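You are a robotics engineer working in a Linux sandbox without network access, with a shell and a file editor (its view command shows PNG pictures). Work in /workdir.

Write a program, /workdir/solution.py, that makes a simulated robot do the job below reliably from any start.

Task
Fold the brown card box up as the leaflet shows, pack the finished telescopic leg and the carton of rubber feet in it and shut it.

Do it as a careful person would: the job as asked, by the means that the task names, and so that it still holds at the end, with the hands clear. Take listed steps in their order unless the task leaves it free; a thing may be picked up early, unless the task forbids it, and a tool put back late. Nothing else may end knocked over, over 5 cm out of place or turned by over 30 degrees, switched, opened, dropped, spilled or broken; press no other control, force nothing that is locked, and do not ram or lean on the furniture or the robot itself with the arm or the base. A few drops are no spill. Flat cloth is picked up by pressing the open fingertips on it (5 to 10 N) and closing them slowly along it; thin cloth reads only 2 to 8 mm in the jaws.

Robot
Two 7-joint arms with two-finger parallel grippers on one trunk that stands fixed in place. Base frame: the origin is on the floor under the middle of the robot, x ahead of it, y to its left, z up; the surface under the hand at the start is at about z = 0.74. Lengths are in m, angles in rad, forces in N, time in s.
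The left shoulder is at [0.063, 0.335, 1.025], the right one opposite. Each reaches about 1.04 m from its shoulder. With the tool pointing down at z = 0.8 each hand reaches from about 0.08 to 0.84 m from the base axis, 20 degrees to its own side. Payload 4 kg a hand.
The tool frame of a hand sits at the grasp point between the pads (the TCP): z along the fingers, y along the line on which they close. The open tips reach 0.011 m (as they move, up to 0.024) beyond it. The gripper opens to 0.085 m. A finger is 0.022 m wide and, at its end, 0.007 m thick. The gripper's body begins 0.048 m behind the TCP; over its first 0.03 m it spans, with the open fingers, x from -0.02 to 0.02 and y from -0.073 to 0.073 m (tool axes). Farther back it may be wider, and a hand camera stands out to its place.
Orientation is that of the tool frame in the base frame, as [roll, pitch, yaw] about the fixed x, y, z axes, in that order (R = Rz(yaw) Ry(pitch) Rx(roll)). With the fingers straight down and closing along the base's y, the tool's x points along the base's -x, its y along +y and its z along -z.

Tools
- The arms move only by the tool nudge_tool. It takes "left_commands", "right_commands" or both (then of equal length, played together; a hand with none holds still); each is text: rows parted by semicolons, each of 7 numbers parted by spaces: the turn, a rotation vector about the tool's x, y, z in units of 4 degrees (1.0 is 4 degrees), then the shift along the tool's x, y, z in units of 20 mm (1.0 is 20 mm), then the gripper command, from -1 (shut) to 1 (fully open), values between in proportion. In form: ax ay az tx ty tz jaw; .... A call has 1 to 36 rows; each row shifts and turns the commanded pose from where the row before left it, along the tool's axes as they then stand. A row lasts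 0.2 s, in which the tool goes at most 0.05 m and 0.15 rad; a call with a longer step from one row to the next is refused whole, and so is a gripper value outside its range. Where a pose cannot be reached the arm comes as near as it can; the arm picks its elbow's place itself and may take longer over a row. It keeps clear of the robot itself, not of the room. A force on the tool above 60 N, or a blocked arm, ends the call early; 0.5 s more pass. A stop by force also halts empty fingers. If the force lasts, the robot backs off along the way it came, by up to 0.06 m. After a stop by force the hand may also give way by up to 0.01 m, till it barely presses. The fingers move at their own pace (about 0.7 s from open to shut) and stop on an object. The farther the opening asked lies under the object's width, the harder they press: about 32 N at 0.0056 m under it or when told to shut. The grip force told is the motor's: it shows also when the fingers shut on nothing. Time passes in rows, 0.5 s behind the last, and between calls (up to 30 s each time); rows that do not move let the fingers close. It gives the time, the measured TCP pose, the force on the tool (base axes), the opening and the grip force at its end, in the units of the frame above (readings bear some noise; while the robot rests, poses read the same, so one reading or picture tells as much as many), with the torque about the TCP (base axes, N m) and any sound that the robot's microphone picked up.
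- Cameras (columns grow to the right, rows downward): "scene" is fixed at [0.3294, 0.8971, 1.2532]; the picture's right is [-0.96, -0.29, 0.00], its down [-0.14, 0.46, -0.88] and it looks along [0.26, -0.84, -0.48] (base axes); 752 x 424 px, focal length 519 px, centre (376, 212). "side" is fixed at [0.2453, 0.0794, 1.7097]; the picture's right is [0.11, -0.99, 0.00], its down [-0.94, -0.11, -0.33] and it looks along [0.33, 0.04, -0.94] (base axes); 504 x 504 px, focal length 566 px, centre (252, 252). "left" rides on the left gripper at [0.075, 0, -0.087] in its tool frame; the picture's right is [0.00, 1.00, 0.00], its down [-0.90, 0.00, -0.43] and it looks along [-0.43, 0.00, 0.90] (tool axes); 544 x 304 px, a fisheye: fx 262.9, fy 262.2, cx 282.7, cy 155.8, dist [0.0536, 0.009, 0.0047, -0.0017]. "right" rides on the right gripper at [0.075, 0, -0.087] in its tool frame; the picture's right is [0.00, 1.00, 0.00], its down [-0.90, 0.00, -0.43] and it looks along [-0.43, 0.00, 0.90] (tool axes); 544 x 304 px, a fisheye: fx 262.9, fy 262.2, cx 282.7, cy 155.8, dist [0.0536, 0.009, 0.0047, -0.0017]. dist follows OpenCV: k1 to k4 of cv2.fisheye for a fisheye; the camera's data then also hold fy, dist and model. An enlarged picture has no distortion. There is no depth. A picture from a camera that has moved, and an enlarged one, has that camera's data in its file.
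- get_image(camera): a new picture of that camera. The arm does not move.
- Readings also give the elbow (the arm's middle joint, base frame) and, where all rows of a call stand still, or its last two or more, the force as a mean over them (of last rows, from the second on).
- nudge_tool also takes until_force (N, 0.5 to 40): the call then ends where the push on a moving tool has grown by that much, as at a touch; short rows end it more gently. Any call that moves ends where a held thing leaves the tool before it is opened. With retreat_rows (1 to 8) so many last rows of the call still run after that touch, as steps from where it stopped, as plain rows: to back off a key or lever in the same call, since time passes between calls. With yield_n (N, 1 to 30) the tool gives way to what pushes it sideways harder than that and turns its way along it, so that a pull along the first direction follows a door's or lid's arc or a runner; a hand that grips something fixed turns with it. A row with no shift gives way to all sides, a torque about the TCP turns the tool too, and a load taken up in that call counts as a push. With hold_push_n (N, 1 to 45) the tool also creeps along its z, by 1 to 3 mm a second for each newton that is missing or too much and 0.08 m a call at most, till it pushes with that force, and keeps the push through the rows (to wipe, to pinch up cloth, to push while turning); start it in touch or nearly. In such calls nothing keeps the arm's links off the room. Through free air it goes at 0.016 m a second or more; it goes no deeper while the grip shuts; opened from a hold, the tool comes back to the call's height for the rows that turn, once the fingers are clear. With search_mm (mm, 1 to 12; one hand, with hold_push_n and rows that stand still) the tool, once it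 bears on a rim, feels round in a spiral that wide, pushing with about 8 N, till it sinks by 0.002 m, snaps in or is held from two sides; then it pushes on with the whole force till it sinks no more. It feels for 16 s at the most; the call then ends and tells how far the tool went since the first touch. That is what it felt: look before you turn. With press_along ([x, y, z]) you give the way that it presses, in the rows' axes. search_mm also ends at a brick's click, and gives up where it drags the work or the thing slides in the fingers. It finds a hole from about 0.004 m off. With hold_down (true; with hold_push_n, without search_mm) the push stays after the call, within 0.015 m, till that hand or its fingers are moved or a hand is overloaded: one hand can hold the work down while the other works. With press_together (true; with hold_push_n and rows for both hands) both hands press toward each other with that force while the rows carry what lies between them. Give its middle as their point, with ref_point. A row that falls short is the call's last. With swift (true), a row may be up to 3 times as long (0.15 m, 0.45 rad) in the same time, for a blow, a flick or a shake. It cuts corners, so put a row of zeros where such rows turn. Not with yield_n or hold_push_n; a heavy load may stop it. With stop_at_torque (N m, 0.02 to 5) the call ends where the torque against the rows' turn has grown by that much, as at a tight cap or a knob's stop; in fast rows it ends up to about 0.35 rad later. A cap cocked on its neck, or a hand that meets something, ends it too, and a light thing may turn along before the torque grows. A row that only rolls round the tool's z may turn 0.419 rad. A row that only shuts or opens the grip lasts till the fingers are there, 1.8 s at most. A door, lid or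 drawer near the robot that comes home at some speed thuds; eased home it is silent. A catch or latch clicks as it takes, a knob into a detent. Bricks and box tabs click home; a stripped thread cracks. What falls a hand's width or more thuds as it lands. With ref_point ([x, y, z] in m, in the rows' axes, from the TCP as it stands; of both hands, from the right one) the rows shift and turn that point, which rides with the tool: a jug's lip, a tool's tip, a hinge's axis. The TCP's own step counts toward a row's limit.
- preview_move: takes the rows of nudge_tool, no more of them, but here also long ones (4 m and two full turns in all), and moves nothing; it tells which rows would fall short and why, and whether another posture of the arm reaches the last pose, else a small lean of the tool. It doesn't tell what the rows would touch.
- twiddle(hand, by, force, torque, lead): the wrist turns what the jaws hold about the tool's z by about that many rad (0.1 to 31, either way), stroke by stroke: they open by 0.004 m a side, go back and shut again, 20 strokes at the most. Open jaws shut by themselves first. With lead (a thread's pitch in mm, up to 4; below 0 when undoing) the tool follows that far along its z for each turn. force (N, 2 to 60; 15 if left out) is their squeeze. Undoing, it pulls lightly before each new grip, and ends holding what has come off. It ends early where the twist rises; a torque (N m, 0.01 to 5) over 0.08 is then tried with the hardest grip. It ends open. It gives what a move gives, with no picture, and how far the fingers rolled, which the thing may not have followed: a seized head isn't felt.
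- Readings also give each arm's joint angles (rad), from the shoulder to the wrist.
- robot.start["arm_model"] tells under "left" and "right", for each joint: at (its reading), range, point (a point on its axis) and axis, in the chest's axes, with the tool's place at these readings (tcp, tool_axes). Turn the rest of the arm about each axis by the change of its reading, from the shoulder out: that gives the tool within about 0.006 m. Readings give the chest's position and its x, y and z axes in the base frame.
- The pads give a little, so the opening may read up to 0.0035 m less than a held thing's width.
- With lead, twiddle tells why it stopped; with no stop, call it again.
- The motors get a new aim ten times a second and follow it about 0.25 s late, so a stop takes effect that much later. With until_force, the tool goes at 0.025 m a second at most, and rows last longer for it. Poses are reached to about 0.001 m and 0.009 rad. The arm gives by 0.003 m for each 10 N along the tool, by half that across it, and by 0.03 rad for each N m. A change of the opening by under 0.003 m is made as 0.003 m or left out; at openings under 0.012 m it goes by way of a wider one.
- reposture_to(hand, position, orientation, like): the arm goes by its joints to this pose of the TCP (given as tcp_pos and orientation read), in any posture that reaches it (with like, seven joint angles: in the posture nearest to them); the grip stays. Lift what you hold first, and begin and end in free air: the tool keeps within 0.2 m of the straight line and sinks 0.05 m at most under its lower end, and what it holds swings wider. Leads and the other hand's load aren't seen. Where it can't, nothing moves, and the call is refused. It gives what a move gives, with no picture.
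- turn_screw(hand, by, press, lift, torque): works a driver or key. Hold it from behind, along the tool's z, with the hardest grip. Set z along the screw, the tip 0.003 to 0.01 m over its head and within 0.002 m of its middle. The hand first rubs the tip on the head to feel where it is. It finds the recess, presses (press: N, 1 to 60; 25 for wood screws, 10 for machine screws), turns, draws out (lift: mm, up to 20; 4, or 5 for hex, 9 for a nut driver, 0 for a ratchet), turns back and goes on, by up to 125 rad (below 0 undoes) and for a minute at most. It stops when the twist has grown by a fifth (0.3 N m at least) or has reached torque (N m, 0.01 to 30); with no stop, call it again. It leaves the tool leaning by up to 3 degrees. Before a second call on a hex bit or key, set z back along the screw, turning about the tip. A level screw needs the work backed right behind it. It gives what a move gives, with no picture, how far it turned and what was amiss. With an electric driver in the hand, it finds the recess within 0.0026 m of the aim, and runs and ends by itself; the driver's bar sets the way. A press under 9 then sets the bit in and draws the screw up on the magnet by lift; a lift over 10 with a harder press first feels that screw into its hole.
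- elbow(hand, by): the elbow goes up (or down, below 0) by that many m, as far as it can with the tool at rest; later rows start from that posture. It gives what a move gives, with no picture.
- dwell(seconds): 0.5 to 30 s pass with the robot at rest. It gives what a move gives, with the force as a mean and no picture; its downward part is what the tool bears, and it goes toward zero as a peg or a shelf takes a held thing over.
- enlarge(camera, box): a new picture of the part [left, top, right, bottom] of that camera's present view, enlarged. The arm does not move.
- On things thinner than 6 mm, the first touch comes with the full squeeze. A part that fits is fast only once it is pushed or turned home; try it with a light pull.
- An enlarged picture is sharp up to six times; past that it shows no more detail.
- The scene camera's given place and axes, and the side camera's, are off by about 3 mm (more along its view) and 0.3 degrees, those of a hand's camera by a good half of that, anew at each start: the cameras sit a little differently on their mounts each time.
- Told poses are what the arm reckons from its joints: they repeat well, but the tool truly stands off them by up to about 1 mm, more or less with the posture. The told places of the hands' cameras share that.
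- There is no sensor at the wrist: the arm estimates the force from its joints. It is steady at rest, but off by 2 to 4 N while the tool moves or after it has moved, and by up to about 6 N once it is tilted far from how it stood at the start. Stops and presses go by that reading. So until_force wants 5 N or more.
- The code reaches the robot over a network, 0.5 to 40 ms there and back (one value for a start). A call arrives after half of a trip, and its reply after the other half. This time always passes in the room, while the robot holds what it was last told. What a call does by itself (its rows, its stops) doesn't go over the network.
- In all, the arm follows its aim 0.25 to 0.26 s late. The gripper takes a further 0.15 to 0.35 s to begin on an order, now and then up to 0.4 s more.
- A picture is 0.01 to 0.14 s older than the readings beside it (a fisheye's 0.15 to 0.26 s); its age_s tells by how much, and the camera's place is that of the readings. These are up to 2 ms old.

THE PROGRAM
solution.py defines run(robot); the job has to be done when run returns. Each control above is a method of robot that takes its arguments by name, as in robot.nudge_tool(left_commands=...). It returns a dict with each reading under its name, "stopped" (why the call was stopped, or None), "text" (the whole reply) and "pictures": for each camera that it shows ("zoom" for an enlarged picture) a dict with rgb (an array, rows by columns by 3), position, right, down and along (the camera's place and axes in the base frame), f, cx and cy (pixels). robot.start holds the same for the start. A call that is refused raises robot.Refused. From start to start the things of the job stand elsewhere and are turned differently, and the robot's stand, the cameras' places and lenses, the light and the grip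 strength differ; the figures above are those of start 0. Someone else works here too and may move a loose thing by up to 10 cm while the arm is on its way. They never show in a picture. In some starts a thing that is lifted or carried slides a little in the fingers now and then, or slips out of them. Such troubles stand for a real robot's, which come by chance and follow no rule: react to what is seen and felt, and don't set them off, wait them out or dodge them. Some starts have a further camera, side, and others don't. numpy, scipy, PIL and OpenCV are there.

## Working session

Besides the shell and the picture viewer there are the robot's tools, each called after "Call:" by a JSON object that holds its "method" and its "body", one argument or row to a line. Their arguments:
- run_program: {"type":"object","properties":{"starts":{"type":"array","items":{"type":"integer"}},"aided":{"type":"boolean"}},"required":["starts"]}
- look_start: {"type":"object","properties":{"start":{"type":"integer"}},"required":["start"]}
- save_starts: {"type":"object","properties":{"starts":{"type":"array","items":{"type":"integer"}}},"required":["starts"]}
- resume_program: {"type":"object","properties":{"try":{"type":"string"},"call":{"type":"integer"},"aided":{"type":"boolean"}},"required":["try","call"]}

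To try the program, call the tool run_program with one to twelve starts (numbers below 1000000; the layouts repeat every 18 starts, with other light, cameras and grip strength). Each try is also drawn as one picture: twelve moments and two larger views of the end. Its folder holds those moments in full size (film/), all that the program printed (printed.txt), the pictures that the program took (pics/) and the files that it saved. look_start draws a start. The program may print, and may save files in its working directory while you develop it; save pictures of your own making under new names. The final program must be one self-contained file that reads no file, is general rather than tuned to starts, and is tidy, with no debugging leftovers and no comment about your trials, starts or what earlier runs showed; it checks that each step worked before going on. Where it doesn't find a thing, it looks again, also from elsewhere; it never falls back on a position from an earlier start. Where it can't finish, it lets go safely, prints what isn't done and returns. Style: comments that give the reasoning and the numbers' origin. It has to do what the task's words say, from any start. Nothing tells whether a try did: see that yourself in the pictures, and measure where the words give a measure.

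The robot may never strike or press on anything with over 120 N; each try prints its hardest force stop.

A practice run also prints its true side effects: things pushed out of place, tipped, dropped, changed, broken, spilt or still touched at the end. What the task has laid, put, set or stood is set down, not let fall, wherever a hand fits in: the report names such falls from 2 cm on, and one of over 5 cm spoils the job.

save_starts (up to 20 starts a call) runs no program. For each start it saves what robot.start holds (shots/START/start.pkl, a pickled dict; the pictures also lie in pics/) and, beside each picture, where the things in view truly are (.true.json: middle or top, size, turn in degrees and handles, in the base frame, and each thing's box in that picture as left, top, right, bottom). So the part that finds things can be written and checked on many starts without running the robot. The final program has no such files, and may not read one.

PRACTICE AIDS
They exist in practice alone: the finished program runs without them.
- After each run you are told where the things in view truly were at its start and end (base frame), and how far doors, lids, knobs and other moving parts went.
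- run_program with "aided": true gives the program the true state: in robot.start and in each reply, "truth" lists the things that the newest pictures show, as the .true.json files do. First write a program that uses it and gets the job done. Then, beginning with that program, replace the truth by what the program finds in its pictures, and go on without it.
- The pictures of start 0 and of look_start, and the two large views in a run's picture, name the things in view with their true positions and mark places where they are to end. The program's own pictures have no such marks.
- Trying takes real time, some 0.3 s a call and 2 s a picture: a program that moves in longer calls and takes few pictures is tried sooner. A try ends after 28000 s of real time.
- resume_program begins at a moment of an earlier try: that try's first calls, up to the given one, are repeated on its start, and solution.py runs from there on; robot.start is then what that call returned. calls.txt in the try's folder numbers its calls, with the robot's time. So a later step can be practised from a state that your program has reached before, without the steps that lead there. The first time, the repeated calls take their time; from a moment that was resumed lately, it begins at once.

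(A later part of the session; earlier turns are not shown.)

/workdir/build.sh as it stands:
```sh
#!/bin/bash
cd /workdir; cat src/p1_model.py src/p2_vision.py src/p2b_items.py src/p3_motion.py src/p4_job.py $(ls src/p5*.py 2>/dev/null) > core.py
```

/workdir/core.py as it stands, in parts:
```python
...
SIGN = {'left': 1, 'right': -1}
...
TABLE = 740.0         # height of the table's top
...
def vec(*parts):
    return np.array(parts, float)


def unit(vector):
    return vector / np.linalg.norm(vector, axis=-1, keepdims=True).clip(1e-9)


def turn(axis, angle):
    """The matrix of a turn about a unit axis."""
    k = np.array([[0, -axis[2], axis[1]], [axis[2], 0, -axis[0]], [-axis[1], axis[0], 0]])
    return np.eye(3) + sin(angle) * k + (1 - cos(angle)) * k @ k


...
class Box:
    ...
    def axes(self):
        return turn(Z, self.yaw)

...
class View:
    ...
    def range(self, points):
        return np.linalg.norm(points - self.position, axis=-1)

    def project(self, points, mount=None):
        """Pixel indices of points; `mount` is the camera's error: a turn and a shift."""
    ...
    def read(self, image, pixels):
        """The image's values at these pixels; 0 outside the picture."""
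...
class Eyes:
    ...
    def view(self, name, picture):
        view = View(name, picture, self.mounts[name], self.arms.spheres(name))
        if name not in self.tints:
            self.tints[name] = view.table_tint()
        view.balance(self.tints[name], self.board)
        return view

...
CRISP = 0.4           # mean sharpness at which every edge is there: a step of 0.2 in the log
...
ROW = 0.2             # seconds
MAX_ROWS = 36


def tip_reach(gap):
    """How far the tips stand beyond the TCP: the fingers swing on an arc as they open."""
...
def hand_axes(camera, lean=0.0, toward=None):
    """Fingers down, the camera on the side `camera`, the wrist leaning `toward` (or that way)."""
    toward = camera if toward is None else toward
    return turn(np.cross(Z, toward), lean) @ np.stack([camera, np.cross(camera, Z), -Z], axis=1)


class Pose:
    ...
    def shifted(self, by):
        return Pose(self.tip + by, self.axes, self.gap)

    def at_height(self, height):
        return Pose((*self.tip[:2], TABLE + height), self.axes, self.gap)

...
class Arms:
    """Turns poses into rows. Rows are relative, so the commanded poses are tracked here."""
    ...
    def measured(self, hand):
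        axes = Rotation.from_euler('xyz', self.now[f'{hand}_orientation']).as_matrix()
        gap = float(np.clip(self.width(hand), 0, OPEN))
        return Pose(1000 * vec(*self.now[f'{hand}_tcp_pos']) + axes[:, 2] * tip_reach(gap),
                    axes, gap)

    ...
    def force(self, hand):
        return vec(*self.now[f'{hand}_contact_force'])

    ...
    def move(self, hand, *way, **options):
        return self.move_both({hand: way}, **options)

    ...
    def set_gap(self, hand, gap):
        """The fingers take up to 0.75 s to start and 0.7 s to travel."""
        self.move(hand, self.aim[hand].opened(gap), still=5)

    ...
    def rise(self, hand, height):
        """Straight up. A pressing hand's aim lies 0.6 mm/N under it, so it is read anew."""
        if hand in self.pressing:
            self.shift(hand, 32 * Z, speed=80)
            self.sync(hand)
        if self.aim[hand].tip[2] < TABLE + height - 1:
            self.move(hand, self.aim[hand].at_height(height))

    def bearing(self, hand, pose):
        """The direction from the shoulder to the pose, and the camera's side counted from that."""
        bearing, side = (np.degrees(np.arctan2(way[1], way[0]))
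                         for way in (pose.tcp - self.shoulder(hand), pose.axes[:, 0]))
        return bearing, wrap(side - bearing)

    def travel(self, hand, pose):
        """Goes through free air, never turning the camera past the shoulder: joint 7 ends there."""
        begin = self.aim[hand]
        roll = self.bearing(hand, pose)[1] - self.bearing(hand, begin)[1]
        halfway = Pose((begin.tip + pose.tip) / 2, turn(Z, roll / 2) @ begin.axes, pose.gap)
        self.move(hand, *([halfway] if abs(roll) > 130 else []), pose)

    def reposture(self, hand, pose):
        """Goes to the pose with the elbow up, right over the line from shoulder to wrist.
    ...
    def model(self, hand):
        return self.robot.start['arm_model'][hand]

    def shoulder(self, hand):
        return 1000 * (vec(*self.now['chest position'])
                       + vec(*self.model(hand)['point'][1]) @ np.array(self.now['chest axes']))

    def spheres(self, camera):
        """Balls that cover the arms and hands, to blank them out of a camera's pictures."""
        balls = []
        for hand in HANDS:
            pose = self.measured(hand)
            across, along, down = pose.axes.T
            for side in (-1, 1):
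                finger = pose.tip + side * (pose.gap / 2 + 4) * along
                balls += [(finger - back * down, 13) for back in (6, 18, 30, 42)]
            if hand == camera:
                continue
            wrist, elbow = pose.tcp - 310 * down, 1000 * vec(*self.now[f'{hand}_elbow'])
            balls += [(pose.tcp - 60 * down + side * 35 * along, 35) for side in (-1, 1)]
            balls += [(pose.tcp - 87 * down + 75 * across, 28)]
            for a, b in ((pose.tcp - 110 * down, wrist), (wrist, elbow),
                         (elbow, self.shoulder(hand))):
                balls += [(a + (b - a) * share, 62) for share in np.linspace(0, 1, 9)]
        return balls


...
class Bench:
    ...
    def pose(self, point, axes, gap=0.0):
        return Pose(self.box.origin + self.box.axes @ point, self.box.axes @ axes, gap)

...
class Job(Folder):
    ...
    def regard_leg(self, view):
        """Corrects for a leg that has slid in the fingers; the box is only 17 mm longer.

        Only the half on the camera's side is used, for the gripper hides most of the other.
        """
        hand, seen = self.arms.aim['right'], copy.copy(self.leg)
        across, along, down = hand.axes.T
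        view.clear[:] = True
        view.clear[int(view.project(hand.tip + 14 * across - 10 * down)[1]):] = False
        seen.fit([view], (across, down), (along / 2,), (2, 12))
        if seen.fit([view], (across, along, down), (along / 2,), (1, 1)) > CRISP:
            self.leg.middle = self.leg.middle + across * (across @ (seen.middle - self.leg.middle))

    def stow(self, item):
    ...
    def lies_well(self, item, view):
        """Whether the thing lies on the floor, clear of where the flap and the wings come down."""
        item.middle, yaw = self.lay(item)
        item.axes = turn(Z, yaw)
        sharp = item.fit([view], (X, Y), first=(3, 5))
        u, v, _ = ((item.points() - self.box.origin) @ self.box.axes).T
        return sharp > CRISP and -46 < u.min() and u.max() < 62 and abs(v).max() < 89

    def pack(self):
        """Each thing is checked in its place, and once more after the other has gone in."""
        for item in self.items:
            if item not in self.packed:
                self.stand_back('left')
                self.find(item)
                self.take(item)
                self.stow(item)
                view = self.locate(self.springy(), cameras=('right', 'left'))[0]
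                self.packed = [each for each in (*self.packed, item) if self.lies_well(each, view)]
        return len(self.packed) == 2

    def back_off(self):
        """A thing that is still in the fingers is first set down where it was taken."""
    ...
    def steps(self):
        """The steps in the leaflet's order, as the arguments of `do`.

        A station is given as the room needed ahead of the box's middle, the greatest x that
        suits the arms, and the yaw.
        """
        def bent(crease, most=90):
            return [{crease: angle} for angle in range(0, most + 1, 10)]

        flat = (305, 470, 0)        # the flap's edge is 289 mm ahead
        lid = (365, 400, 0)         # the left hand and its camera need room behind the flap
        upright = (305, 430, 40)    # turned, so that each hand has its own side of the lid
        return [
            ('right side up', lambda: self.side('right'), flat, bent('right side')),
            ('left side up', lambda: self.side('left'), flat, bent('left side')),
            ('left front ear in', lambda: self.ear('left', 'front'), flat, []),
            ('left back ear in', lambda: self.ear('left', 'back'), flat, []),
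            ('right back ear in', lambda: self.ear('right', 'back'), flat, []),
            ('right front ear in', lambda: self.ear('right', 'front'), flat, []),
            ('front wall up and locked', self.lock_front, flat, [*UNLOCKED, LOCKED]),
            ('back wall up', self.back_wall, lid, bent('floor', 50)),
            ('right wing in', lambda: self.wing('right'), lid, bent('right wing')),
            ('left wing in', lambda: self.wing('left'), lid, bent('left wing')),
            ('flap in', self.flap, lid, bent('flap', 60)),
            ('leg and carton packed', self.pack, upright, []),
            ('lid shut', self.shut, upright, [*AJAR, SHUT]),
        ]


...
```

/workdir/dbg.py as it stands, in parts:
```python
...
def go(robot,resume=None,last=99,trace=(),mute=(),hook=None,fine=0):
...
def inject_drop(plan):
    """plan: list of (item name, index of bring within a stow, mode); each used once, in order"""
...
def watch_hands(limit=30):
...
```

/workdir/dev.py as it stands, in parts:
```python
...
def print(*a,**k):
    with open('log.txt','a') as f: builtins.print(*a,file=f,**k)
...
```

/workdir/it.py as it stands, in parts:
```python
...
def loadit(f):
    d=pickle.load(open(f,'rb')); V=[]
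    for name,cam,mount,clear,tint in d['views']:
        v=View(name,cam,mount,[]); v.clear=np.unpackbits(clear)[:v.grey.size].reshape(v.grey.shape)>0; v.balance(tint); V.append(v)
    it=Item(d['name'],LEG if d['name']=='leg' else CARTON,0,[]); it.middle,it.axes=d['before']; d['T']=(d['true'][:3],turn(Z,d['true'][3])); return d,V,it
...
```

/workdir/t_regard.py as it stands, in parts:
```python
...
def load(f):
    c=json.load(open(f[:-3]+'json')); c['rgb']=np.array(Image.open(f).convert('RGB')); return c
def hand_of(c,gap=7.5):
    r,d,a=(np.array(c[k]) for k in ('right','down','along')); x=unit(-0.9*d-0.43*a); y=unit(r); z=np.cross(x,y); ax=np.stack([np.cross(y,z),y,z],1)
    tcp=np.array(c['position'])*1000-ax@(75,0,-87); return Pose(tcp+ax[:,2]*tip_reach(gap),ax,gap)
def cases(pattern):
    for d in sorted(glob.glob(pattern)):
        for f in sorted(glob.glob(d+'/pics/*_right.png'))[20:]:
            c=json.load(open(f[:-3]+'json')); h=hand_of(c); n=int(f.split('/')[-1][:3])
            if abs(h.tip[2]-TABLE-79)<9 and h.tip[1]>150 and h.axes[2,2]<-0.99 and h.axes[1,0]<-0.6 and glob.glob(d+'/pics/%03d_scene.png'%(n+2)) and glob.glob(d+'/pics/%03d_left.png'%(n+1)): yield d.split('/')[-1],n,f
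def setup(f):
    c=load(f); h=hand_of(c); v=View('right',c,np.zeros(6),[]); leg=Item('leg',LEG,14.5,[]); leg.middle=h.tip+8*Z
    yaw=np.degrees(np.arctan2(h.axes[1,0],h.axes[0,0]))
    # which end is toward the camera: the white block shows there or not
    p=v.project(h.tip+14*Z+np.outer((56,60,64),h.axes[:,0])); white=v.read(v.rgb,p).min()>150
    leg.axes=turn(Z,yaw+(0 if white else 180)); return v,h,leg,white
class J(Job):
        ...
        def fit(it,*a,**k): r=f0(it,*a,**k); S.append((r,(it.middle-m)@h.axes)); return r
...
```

```bash
cd /workdir && cat > t_regard2.py <<'EOF'
import glob,pickle,copy,sys,numpy as np
from t_regard import *
from it import loadit
from multiprocessing import Pool
def exact():
    for f in sorted(glob.glob('runs/0[678]*/it*f.pkl')):
        d=pickle.load(open(f,'rb'))
        if d['name']=='leg' and len(d['views'])==1 and d['before'][0][2]>800 and d['true'][2]>790: yield f
def get(c):
    if c.endswith('pkl'):
        d,V,leg=loadit(c); v=V[0]; h=hand_of(v.camera); yaw=np.degrees(np.arctan2(h.axes[1,0],h.axes[0,0]))
        leg.middle=np.array(d['true'][:3]); leg.axes=turn(Z,d['true'][3]); h=Pose(leg.middle-9*Z,hand_axes(turn(Z,yaw)@X),7.5)
    else:
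        v,h,leg,_=setup(c); yaw=np.degrees(np.arctan2(h.axes[1,0],h.axes[0,0])); h=Pose(h.tip,hand_axes(turn(Z,yaw)@X),7.5)
        mask(v,h); a,b,dn=h.axes.T; leg.fit([v],(a,b,dn),(b/2,Z/2),(1.5,3))
    return v,h,leg
def mask(view,hand):
    across,along,down=hand.axes.T; view.clear[:]=True; view.clear[int(view.project(hand.tip+14*across-10*down)[1]):]=False
def old(v,h,s):
    a,b,d=h.axes.T; s.fit([v],(a,d),(b/2,),(2,12)); return s.fit([v],(a,b,d),(b/2,),(1,1))
def local(v,h,s):
    a,b,d=h.axes.T; return s.fit([v],(a,b,d),(b/2,),(2,3))
def local2(v,h,s):
    a,b,d=h.axes.T; return s.fit([v],(a,b,d),(b/2,d/2),(2,3))
def local3(v,h,s):
    a,b,d=h.axes.T; return s.fit([v],(a,b/2,d),(b/2,d/2),(2,4))
def one(c):
    rng=np.random.default_rng(1); v,h,leg=get(c); mask(v,h); out=[]
    for k in range(8):
        e=rng.uniform(-1,1,3)*(7,2,6); dy=rng.uniform(-1.2,1.2); row=[e[0]]
        for m in (old,local,local2,local3):
            s=copy.copy(leg); s.middle=leg.middle+h.axes@e; s.axes=turn(Z,dy)@leg.axes; r=m(v,h,s); row+=[r,(s.middle-leg.middle)@h.axes[:,0]]
        out.append(row)
    return np.array(out)
if __name__=='__main__':
    C=list(exact())+[f for p in ('runs/07[24]_*','runs/081_*') for _,_,f in cases(p)]
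    with Pool() as p: R=p.map(one,C)
    A=np.vstack(R); print(len(C),len(A)); pickle.dump((C,R),open('regard.pkl','wb'))
    for k,n in enumerate(('old','local','local2','local3')):
        r,e=A[:,1+2*k],A[:,2+2*k]; bad=abs(e)>5
        print(n,'bad',bad.sum(),'bad accepted',(bad&(r>CRISP)).sum(),'bad r',np.sort(r[bad])[-6:].round(2),'bad e',np.sort(e[bad]).round()[::max(1,bad.sum()//10)],'good r pct',np.percentile(r[~bad],[0,1,5,50]).round(2),'err rms %.1f'%np.sqrt((e[~bad]**2).mean()))
EOF
time python t_regard2.py
```

```text
49 392
old bad 38 bad accepted 28 bad r [0.4 0.4 0.4 0.4 0.5 0.5] bad e [-31. -29. -28. -27. -26. -25. -25. -24. -24. -23. -22. -21.   5.] good r pct [0.3 0.3 0.5 0.6] err rms 0.8
local bad 0 bad accepted 0 bad r [] bad e [] good r pct [0.5 0.5 0.5 0.6] err rms 0.7
local2 bad 0 bad accepted 0 bad r [] bad e [] good r pct [0.5 0.5 0.5 0.6] err rms 0.7
local3 bad 0 bad accepted 0 bad r [] bad e [] good r pct [0.5 0.5 0.5 0.6] err rms 0.7
real	2m18.478s
user	3m51.684s
sys	0m12.538s
```

```bash
cd /workdir; cat > solution.py <<'EOF'
import sys; sys.path.insert(0,'/workdir')
import numpy as np
from core import *
def run(robot):
    A=Arms(robot)
    for hand,y in (('left',450),('right',-60)):
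        A.set_gap(hand,0); A.reposture(hand,Pose((450,y,TABLE+230),hand_axes(SIGN[hand]*Y)))
    S=A.shoulder('right'); m=A.model('right'); P=np.array(m['point'])*1000
    print('shoulder',S,'links',np.linalg.norm(P[3]-P[1]).round(),np.linalg.norm(P[5]-P[3]).round(),np.linalg.norm(np.array(m['tcp'])*1000-P[5]).round())
    for h,yaw in ((175,-50),(260,0),(175,130)):
        d=unit(vec(400,560,0)); A.travel('right',Pose(vec(*S[:2],TABLE+h)+560*d,hand_axes(turn(Z,yaw)@X),85))
        for r in range(640,740,8):
            p=Pose(vec(*S[:2],TABLE+h)+r*d,hand_axes(turn(Z,yaw)@X),85); w=np.linalg.norm(p.tcp-310*p.axes[:,2]-S)
            if w<695: continue
            try: A.move('right',p); print(h,yaw,r,'wrist %.0f'%w,'err %.1f'%np.linalg.norm(A.measured('right').tcp-p.tcp),'j4',A.now['right_joint angles'][3],A.force('right'),end=' | ')
            except Disturbed as e: print(h,yaw,r,'wrist %.0f'%w,e); break
        A.travel('right',A.aim['right'].shifted(-120*d))
EOF
```

```text
(no output)
```

Call:
{"method": "run_program", "body": {
  "starts": [124],
  "aided": true
}}

```text
start 124: the program ran to its end; ended at 69 s after 33 calls; force stops 0; side effects: none; picture: runs/082_start124/film.png
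truly, at the start (base frame, m): brown card box middle [0.469, 0.199, 0.741], turned -95.0 degrees; finished telescopic leg middle [0.434, -0.114, 0.76], turned 19.0 degrees; brown card box inside top [0.47, 0.198, 0.743], turned -95.0 degrees; carton of rubber feet middle [0.45, -0.174, 0.76], turned 19.0 degrees; order board middle [0.45, -0.143, 0.752], turned -71.0 degrees; brown card box left side middle [0.479, 0.321, 0.741], turned to -0.0 degrees (shut 90.0, open 0.0); brown card box back wall middle [0.562, 0.191, 0.741], turned to -0.0 degrees (shut 90.0, open 0.0); brown card box left back ear middle [0.571, 0.313, 0.741], turned to 0.0 degrees (shut 90.0, open 0.0); brown card box front wall middle [0.376, 0.207, 0.741], turned to -0.0 degrees (shut 90.0, open 0.0); brown card box left front ear middle [0.387, 0.329, 0.741], turned to -0.0 degrees (shut 90.0, open 0.0); brown card box wall top middle [0.346, 0.209, 0.741], turned to -0.0 degrees (shut 90.0, open 0.0); brown card box right side middle [0.458, 0.076, 0.741], turned to -0.0 degrees (shut 90.0, open 0.0); brown card box lid middle [0.649, 0.183, 0.741], turned to -0.0 degrees (shut 90.0, open 0.0); brown card box inner wall middle [0.317, 0.212, 0.741], turned to 0.0 degrees (shut 90.0, open 0.0); brown card box right back ear middle [0.55, 0.068, 0.741], turned to 0.0 degrees (shut 90.0, open 0.0); brown card box left lid wing middle [0.662, 0.294, 0.741], turned to 0.0 degrees (shut 90.0, open 0.0)
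truly, at the end (base frame, m): brown card box middle [0.469, 0.199, 0.741], turned -95.0 degrees; finished telescopic leg middle [0.434, -0.114, 0.76], turned 19.0 degrees; brown card box inside top [0.47, 0.198, 0.743], turned -95.0 degrees; carton of rubber feet middle [0.45, -0.174, 0.76], turned 19.0 degrees; brown card box front wall middle [0.376, 0.207, 0.741], turned to -0.0 degrees (shut 90.0, open 0.0); brown card box right front ear middle [0.366, 0.084, 0.741], turned to -0.0 degrees (shut 90.0, open 0.0); brown card box wall top middle [0.346, 0.209, 0.741], turned to -0.0 degrees (shut 90.0, open 0.0); brown card box right side middle [0.458, 0.076, 0.741], turned to -0.0 degrees (shut 90.0, open 0.0); brown card box inner wall middle [0.317, 0.212, 0.741], turned to 0.0 degrees (shut 90.0, open 0.0); brown card box back wall middle [0.562, 0.191, 0.741], turned to -0.0 degrees (shut 90.0, open 0.0); brown card box right back ear middle [0.55, 0.068, 0.741], turned to 0.0 degrees (shut 90.0, open 0.0); brown card box left front ear middle [0.387, 0.329, 0.741], turned to -0.0 degrees (shut 90.0, open 0.0); brown card box left side middle [0.479, 0.321, 0.741], turned to -0.0 degrees (shut 90.0, open 0.0); brown card box left back ear middle [0.571, 0.313, 0.741], turned to 0.0 degrees (shut 90.0, open 0.0); brown card box lid middle [0.649, 0.183, 0.741], turned to -0.0 degrees (shut 90.0, open 0.0); brown card box right lid wing middle [0.643, 0.071, 0.741], turned to 0.0 degrees (shut 90.0, open 0.0)
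truly, parts that move: brown card box left side turns from 90 (shut) to 0 (open) degrees: -0 at the start, -0 to -0 on the way, -0 at the end; brown card box back wall turns from 90 (shut) to 0 (open) degrees: -0 at the start, -0 to -0 on the way, -0 at the end; brown card box left back ear turns from 90 (shut) to 0 (open) degrees: 0 at the start, 0 to 0 on the way, 0 at the end; brown card box front wall turns from 90 (shut) to 0 (open) degrees: -0 at the start, -0 to -0 on the way, -0 at the end; brown card box left front ear turns from 90 (shut) to 0 (open) degrees: -0 at the start, -0 to -0 on the way, -0 at the end; brown card box wall top turns from 90 (shut) to 0 (open) degrees: -0 at the start, -0 to -0 on the way, -0 at the end; brown card box right side turns from 90 (shut) to 0 (open) degrees: -0 at the start, -0 to -0 on the way, -0 at the end; brown card box lid turns from 90 (shut) to 0 (open) degrees: -0 at the start, -0 to -0 on the way, -0 at the end
shoulder [  60.6 -335.3 1024.8] links 421.0 314.0 310.0
175 -50 664 wrist 697 err 1.3 j4 0.681 [ 0.3 -0.8 -0.2] | 175 -50 672 wrist 704 err 2.1 j4 0.618 [ 0.1  0.  -0.5] | 175 -50 680 wrist 712 err 2.6 j4 0.539 [ 0.   0.6 -0.7] | 175 -50 688 wrist 720 err 2.8 j4 0.45 [-0.2  0.5  0.5] | 175 -50 696 wrist 727 err 2.0 j4 0.36 [-0.2  0.   0.8] | 175 -50 704 wrist 735 err 1.7 j4 0.206 [0.  0.5 0.7] | 175 -50 712 wrist 743 err 1.9 j4 0.068 [0.1 0.5 2.2] | 175 -50 720 wrist 750 out of reach
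260 0 640 wrist 705 err 0.7 j4 0.59 [-0.6  0.7 -0.5] | 260 0 648 wrist 712 err 0.8 j4 0.515 [-0.2  0.8  0. ] | 260 0 656 wrist 720 err 0.9 j4 0.436 [-0.1  0.7 -0.6] | 260 0 664 wrist 727 err 0.7 j4 0.328 [-0.4 -0.6 -0.5] | 260 0 672 wrist 734 err 0.6 j4 0.175 [-1.1 -1.3  0.5] | 260 0 680 wrist 742 err 2.6 j4 0.044 [-0.5  0.1  0. ] | 260 0 688 wrist 749 out of reach
175 130 664 wrist 697 err 1.0 j4 0.66 [-2.3 -0.8 -0.1] | 175 130 672 wrist 704 err 0.1 j4 0.595 [-1.5 -0.8  0.9] | 175 130 680 wrist 712 err 0.5 j4 0.517 [-0.8 -0.7  1.3] | 175 130 688 wrist 720 err 1.3 j4 0.438 [-1.4  0.   1.1] | 175 130 696 wrist 727 err 1.1 j4 0.332 [-1.1 -1.   0.6] | 175 130 704 wrist 735 err 0.7 j4 0.201 [ 0.4 -0.7  0.4] | 175 130 712 wrist 743 err 2.5 j4 0.096 [-0.8 -0.9  0.7] | 175 130 720 wrist 750 out of reach
```

```bash
cd /workdir && python - <<'EOF'
def sub(f,a,b):
    s=open(f).read(); assert s.count(a)==1,(f,a,s.count(a)); open(f,'w').write(s.replace(a,b))
sub('src/p5_pack.py','''        Only the half on the camera's side is used, for the gripper hides most of the other.
        """''','''        Only the half on the camera's side is used, for the gripper hides most of the other.
        The fit stays within 12 mm: the leg's cross edges lie 26 mm apart and look alike.
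        """''')
sub('src/p5_pack.py','''        seen.fit([view], (across, down), (along / 2,), (2, 12))
        if seen.fit([view], (across, along, down), (along / 2,), (1, 1)) > CRISP:
            self.leg.middle = self.leg.middle + across * (across @ (seen.middle - self.leg.middle))
''','''        sharp = seen.fit([view], (across, along, down), (along / 2,), (2, 3))
        slid = across @ (seen.middle - self.leg.middle)
        if sharp > CRISP and abs(slid) < 12:
            self.leg.middle = self.leg.middle + slid * across
''')
sub('src/p5_pack.py','''self.lies_well(each, view)]
        return len(self.packed) == 2''','''self.lies_well(each, view)]
                if item not in self.packed:     # it is laid anew while there is still room
                    break
        return len(self.packed) == 2''')
sub('src/p5_pack.py','upright = (305, 430, 40) ','upright = (305, 410, 40) ')
sub('src/p3_motion.py','''MAX_ROWS = 36
''','''MAX_ROWS = 36
WRIST = 310.0         # behind the TCP, from the arm's model
STRETCH = 725.0       # from shoulder to wrist; upper arm and forearm are 421 and 314 mm long
''')
sub('src/p3_motion.py','''            self.move(hand, self.aim[hand].at_height(height))
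''','''            self.move(hand, self.within_reach(hand, self.aim[hand].at_height(height)))

    def within_reach(self, hand, pose):
        """The pose at the same height, drawn toward the shoulder if the arm is too short for it."""
        x, y, z = pose.tcp - WRIST * pose.axes[:, 2] - self.shoulder(hand)
        share = np.sqrt(STRETCH ** 2 - z ** 2) / np.hypot(x, y)
        return pose.shifted(vec(x, y, 0) * min(0.0, share - 1))
''')
sub('src/p3_motion.py','''        begin = self.aim[hand]
        roll =''','''        begin, pose = self.aim[hand], self.within_reach(hand, pose)
        roll =''')
sub('src/p3_motion.py','pose.tcp - 310 * down,','pose.tcp - WRIST * down,')
EOF
./build.sh; awk 'length>100' core.py; grep -h "== step 11" runs/080_start12/log.txt runs/080_start113/log.txt runs/078_start0/log.txt runs/078_start7/log.txt
cat > solution.py <<'EOF'
import sys; sys.path.insert(0,'/workdir')
import dbg
def run(robot):
    dbg.watch_hands(14)
    dbg.inject_drop([('leg',5,(0,-22))])
    dbg.go(robot,resume=('080_start12',11),mute=('ear','side','wing','wall top','inner'))
EOF
```

```text
== step 11 leg and carton packed call 424 t=720 real=533
== step 11 leg and carton packed call 385 t=678 real=521
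== step 11 leg and carton packed call 405 t=686 real=525
== step 11 leg and carton packed call 406 t=685 real=503
```

```bash
cd /workdir && cat solution.py && ls runs | tail -5 && wc -l core.py src/*.py
```

```text
import sys; sys.path.insert(0,'/workdir')
import dbg
def run(robot):
    dbg.watch_hands(14)
    dbg.inject_drop([('leg',5,(0,-22))])
    dbg.go(robot,resume=('080_start12',11),mute=('ear','side','wing','wall top','inner'))
081_start132
081_start133
081_start134
081_start135
082_start124
  1702 core.py
   190 src/p1_model.py
   322 src/p2_vision.py
   109 src/p2b_items.py
   223 src/p3_motion.py
   638 src/p4_job.py
   220 src/p5_pack.py
  3404 total
```

```bash
cd /workdir && cat src/p5_pack.py
```

```text
class Job(Folder):
    """Packing, and the order of it all."""

    def __init__(self, robot):
        super().__init__(robot)
        self.leg = Item('leg', LEG, 14.5, [shift * X for shift in (0, -16, 18, 38)])
        self.carton = Item('carton', CARTON, 64, [shift * Y for shift in (0, -12, 12)])
        self.items, self.packed = [self.leg, self.carton], []
        self.taken_at = None    # the pose in which the right hand took what it holds

    def grasp(self, item, gap, hold=(0, 0, 0)):
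        """The fingers beside the thing's middle or another hold, 3 mm above what it lies on.

        The leg is taken across its tube. The carton is taken by its ends, because in the box
        there is room for the fingers only there. The camera stays away from the shoulder.
        """
        heading = item.yaw + (0 if item is self.leg else 90)
        heading = self.box.yaw + wrap(2 * (heading - self.box.yaw)) / 2
        tip = item.middle + item.axes @ hold - (item.height / 2 - 3) * Z
        return Pose(tip, hand_axes(turn(Z, heading) @ X), item.grip).opened(gap)

    def find(self, item):
        """Looks from one place after another, and closely from two sides where it seems to be."""
        x, y = self.box.origin[:2]
        lookouts = ((520, -150), (x + 60, y - 130), (400, -200), (620, -200), (x + 30, y))
        # Poor light blunts the edges, so a little less is asked from each further place.
        for lookout, least in zip(lookouts, np.linspace(CRISP, BLUNT, len(lookouts))):
            self.hover('right', Pose((*lookout, TABLE + 260), hand_axes(X), OPEN))
            far = self.eyes.look('right', *self.eyes.fixed)
            if item.search(far) < FAINT:
                continue
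            above, close = self.grasp(item, OPEN).at_height(140), []
            for side in (-50, 50):
                self.hover('right', above.shifted(side * above.axes[:, 1]))
                close += self.eyes.look('right')
            # Seen from right above, the carton's top may be all glare; the far views help there.
            for views in (far + close, close):
                if item.search(views) > FAINT:
                    across = self.grasp(item, OPEN).axes[:, 1]
                    if item.fit(close, (X, Y, Z), (Z, across), (4, 1)) > least:
                        return
        raise Disturbed(f'the {item.name} is not seen')

    def take(self, item):
        """Looks once more from right above the thing, comes down round it and grips."""
        gap = min(item.grip + 22, OPEN)
        self.hover('right', self.grasp(item, gap))
        self.arms.move('right', self.grasp(item, gap).shifted(60 * Z))
        if item.fit(self.eyes.look('right'), (X, Y)) < BLUNT:
            raise Disturbed(f'the {item.name} has moved')
        # If a finger lands on a neighbour, a narrower opening or another hold may get past it.
        for low in (self.grasp(item, gap),
                    *(self.grasp(item, item.grip + 9, hold) for hold in item.holds)):
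            self.arms.move('right', low.shifted(35 * Z), speed=80, still=3)
            if not self.arms.move('right', low, until_force=6, speed=25):
                break
            if self.arms.measured('right').tcp[2] < low.tcp[2] + 6:     # only the board itself
                self.arms.shift('right', 2 * Z)
                break
            self.arms.shift('right', 15 * Z)
        else:
            self.items.reverse()        # taking the other thing first may make room
            raise Disturbed(f'something lies beside the {item.name}')
        self.arms.set_gap('right', item.grip - 7)       # 5.6 mm under the width is the full grip
        if not -5 < self.arms.width('right') - item.grip < 2:       # the pads give up to 3.5 mm
            raise Disturbed(f'the {item.name} is not between the fingers')
        self.taken_at, self.arms.holding = self.arms.aim['right'], True
        if item is self.carton:     # too narrow for its tilt to be seen; it settles when set down
            item.axes = turn(Z, item.yaw)
        along = self.taken_at.axes[:, 1]        # the jaws have drawn the thing to their middle
        item.middle = item.middle + along * (along @ (self.taken_at.tip - item.middle))

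    def bring(self, item, place, height, yaw, speed):
        """Moves the held thing until it is level, with its underside at this height."""
        middle, axes = vec(*place[:2], TABLE + height + item.height / 2), turn(Z, yaw)
        hand, turned = self.arms.aim['right'], axes @ item.axes.T
        goal = Pose(middle + turned @ (hand.tip - item.middle), turned @ hand.axes, hand.gap)
        item.middle, item.axes = middle, axes
        self.arms.move('right', goal, speed=speed)

    def set_down(self, pose):
        """Lowers the held thing until it rests, and tells how far above the pose the hand is then.

        The force reading is off by up to 4 N in motion, so an early touch is tried twice more.
        """
        for _ in range(3):
            self.arms.move('right', pose.shifted(-10 * Z), until_force=6, speed=25)
            early = self.arms.measured('right').tcp[2] - pose.tcp[2]
            if early < 6:
                break
            self.arms.shift('right', 3 * Z)
        return early

    def regard_leg(self, view):
        """Corrects for a leg that has slid in the fingers; the box is only 17 mm longer.

        Only the half on the camera's side is used, for the gripper hides most of the other.
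        The fit stays within 12 mm: the leg's cross edges lie 26 mm apart and look alike.
        """
        hand, seen = self.arms.aim['right'], copy.copy(self.leg)
        across, along, down = hand.axes.T
        view.clear[:] = True
        view.clear[int(view.project(hand.tip + 14 * across - 10 * down)[1]):] = False
        sharp = seen.fit([view], (across, along, down), (along / 2,), (2, 3))
        slid = across @ (seen.middle - self.leg.middle)
        if sharp > CRISP and abs(slid) < 12:
            self.leg.middle = self.leg.middle + slid * across

    def stow(self, item):
        """Carries the thing low, lifts it over the wall and sets it down along the box."""
        # The board's rail and the other thing are 32 mm high. Within 210 mm of the box's middle
        # the leg could touch a corner. The walls are under 60 mm, and the leg may sag by 15.
        away = item.middle - self.box.origin
        near = self.box.origin + unit(away) * min(210, np.linalg.norm(away))
        over = 76 if item is self.leg else 68
        self.bring(item, item.middle, max(42, item.middle[2] - TABLE), item.yaw, speed=60)
        self.bring(item, near, max(42, item.middle[2] - TABLE - 11), self.lay(item)[1], speed=100)
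        self.bring(item, near, over, item.yaw, speed=60)
        self.bring(item, self.box.origin, over, item.yaw, speed=100)
        views = self.locate(self.springy(), cameras=('right', 'left', 'scene'))
        if item is self.leg:
            self.regard_leg(views[0])
        if not self.near(self.station, 25, 10):     # someone has moved the box
            self.stand_back('left')
        spot, yaw = self.lay(item)
        self.bring(item, spot, over, yaw, speed=60)
        if self.set_down(self.arms.aim['right'].shifted((CARD - over) * Z)) > 18:
            raise Disturbed(f'the {item.name} has met something above the floor')
        self.arms.holding = False
        self.arms.set_gap('right', min(item.grip + 12, OPEN))
        self.rise('right')

    def lay(self, item):
        """The thing's place and yaw in the box: across it, the leg behind and the carton before.

        That leaves a finger's room behind the leg, and room for the flap before the carton.
        """
        spot = vec(37 if item is self.leg else -9, 0, CARD + item.height / 2)
        return (self.box.origin + self.box.axes @ spot,
                item.yaw + wrap(2 * (self.box.yaw + 90 - item.yaw)) / 2)

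    def lies_well(self, item, view):
        """Whether the thing lies on the floor, clear of where the flap and the wings come down."""
        item.middle, yaw = self.lay(item)
        item.axes = turn(Z, yaw)
        sharp = item.fit([view], (X, Y), first=(3, 5))
        u, v, _ = ((item.points() - self.box.origin) @ self.box.axes).T
        return sharp > CRISP and -46 < u.min() and u.max() < 62 and abs(v).max() < 89

    def pack(self):
        """Each thing is checked in its place, and once more after the other has gone in."""
        for item in self.items:
            if item not in self.packed:
                self.stand_back('left')
                self.find(item)
                self.take(item)
                self.stow(item)
                view = self.locate(self.springy(), cameras=('right', 'left'))[0]
                self.packed = [each for each in (*self.packed, item) if self.lies_well(each, view)]
                if item not in self.packed:     # it is laid anew while there is still room
                    break
        return len(self.packed) == 2

    def back_off(self):
        """A thing that is still in the fingers is first set down where it was taken."""
        if self.arms.holding and self.arms.width('right') > self.taken_at.gap + 2:
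            self.arms.rise('right', 80)
            self.arms.travel('right', self.taken_at.at_height(80))
            self.set_down(self.taken_at)
        self.arms.holding = False
        super().back_off()

    def steps(self):
        """The steps in the leaflet's order, as the arguments of `do`.

        A station is given as the room needed ahead of the box's middle, the greatest x that
        suits the arms, and the yaw.
        """
        def bent(crease, most=90):
            return [{crease: angle} for angle in range(0, most + 1, 10)]

        flat = (305, 470, 0)        # the flap's edge is 289 mm ahead
        lid = (365, 400, 0)         # the left hand and its camera need room behind the flap
        upright = (305, 410, 40)    # turned, so that each hand has its own side of the lid
        return [
            ('right side up', lambda: self.side('right'), flat, bent('right side')),
            ('left side up', lambda: self.side('left'), flat, bent('left side')),
            ('left front ear in', lambda: self.ear('left', 'front'), flat, []),
            ('left back ear in', lambda: self.ear('left', 'back'), flat, []),
            ('right back ear in', lambda: self.ear('right', 'back'), flat, []),
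            ('right front ear in', lambda: self.ear('right', 'front'), flat, []),
            ('front wall up and locked', self.lock_front, flat, [*UNLOCKED, LOCKED]),
            ('back wall up', self.back_wall, lid, bent('floor', 50)),
            ('right wing in', lambda: self.wing('right'), lid, bent('right wing')),
            ('left wing in', lambda: self.wing('left'), lid, bent('left wing')),
            ('flap in', self.flap, lid, bent('flap', 60)),
            ('leg and carton packed', self.pack, upright, []),
            ('lid shut', self.shut, upright, [*AJAR, SHUT]),
        ]


def run(robot):
    job = Job(robot)
    steps = job.steps()
    try:
        job.survey()
        while steps:
            job.do(*steps[0])
            steps.pop(0)
        print('The box is folded, packed and shut.')
    except Exception as trouble:    # whatever the cause, the hands have to let go safely
        print(f'Giving up: {trouble}. Not done: {", ".join(name for name, *_ in steps)}.')
        for _ in range(3):
            try:
                job.back_off()
                return
            except (Disturbed, robot.Refused) as hindrance:
                print(f'Backing off: {hindrance}')
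```

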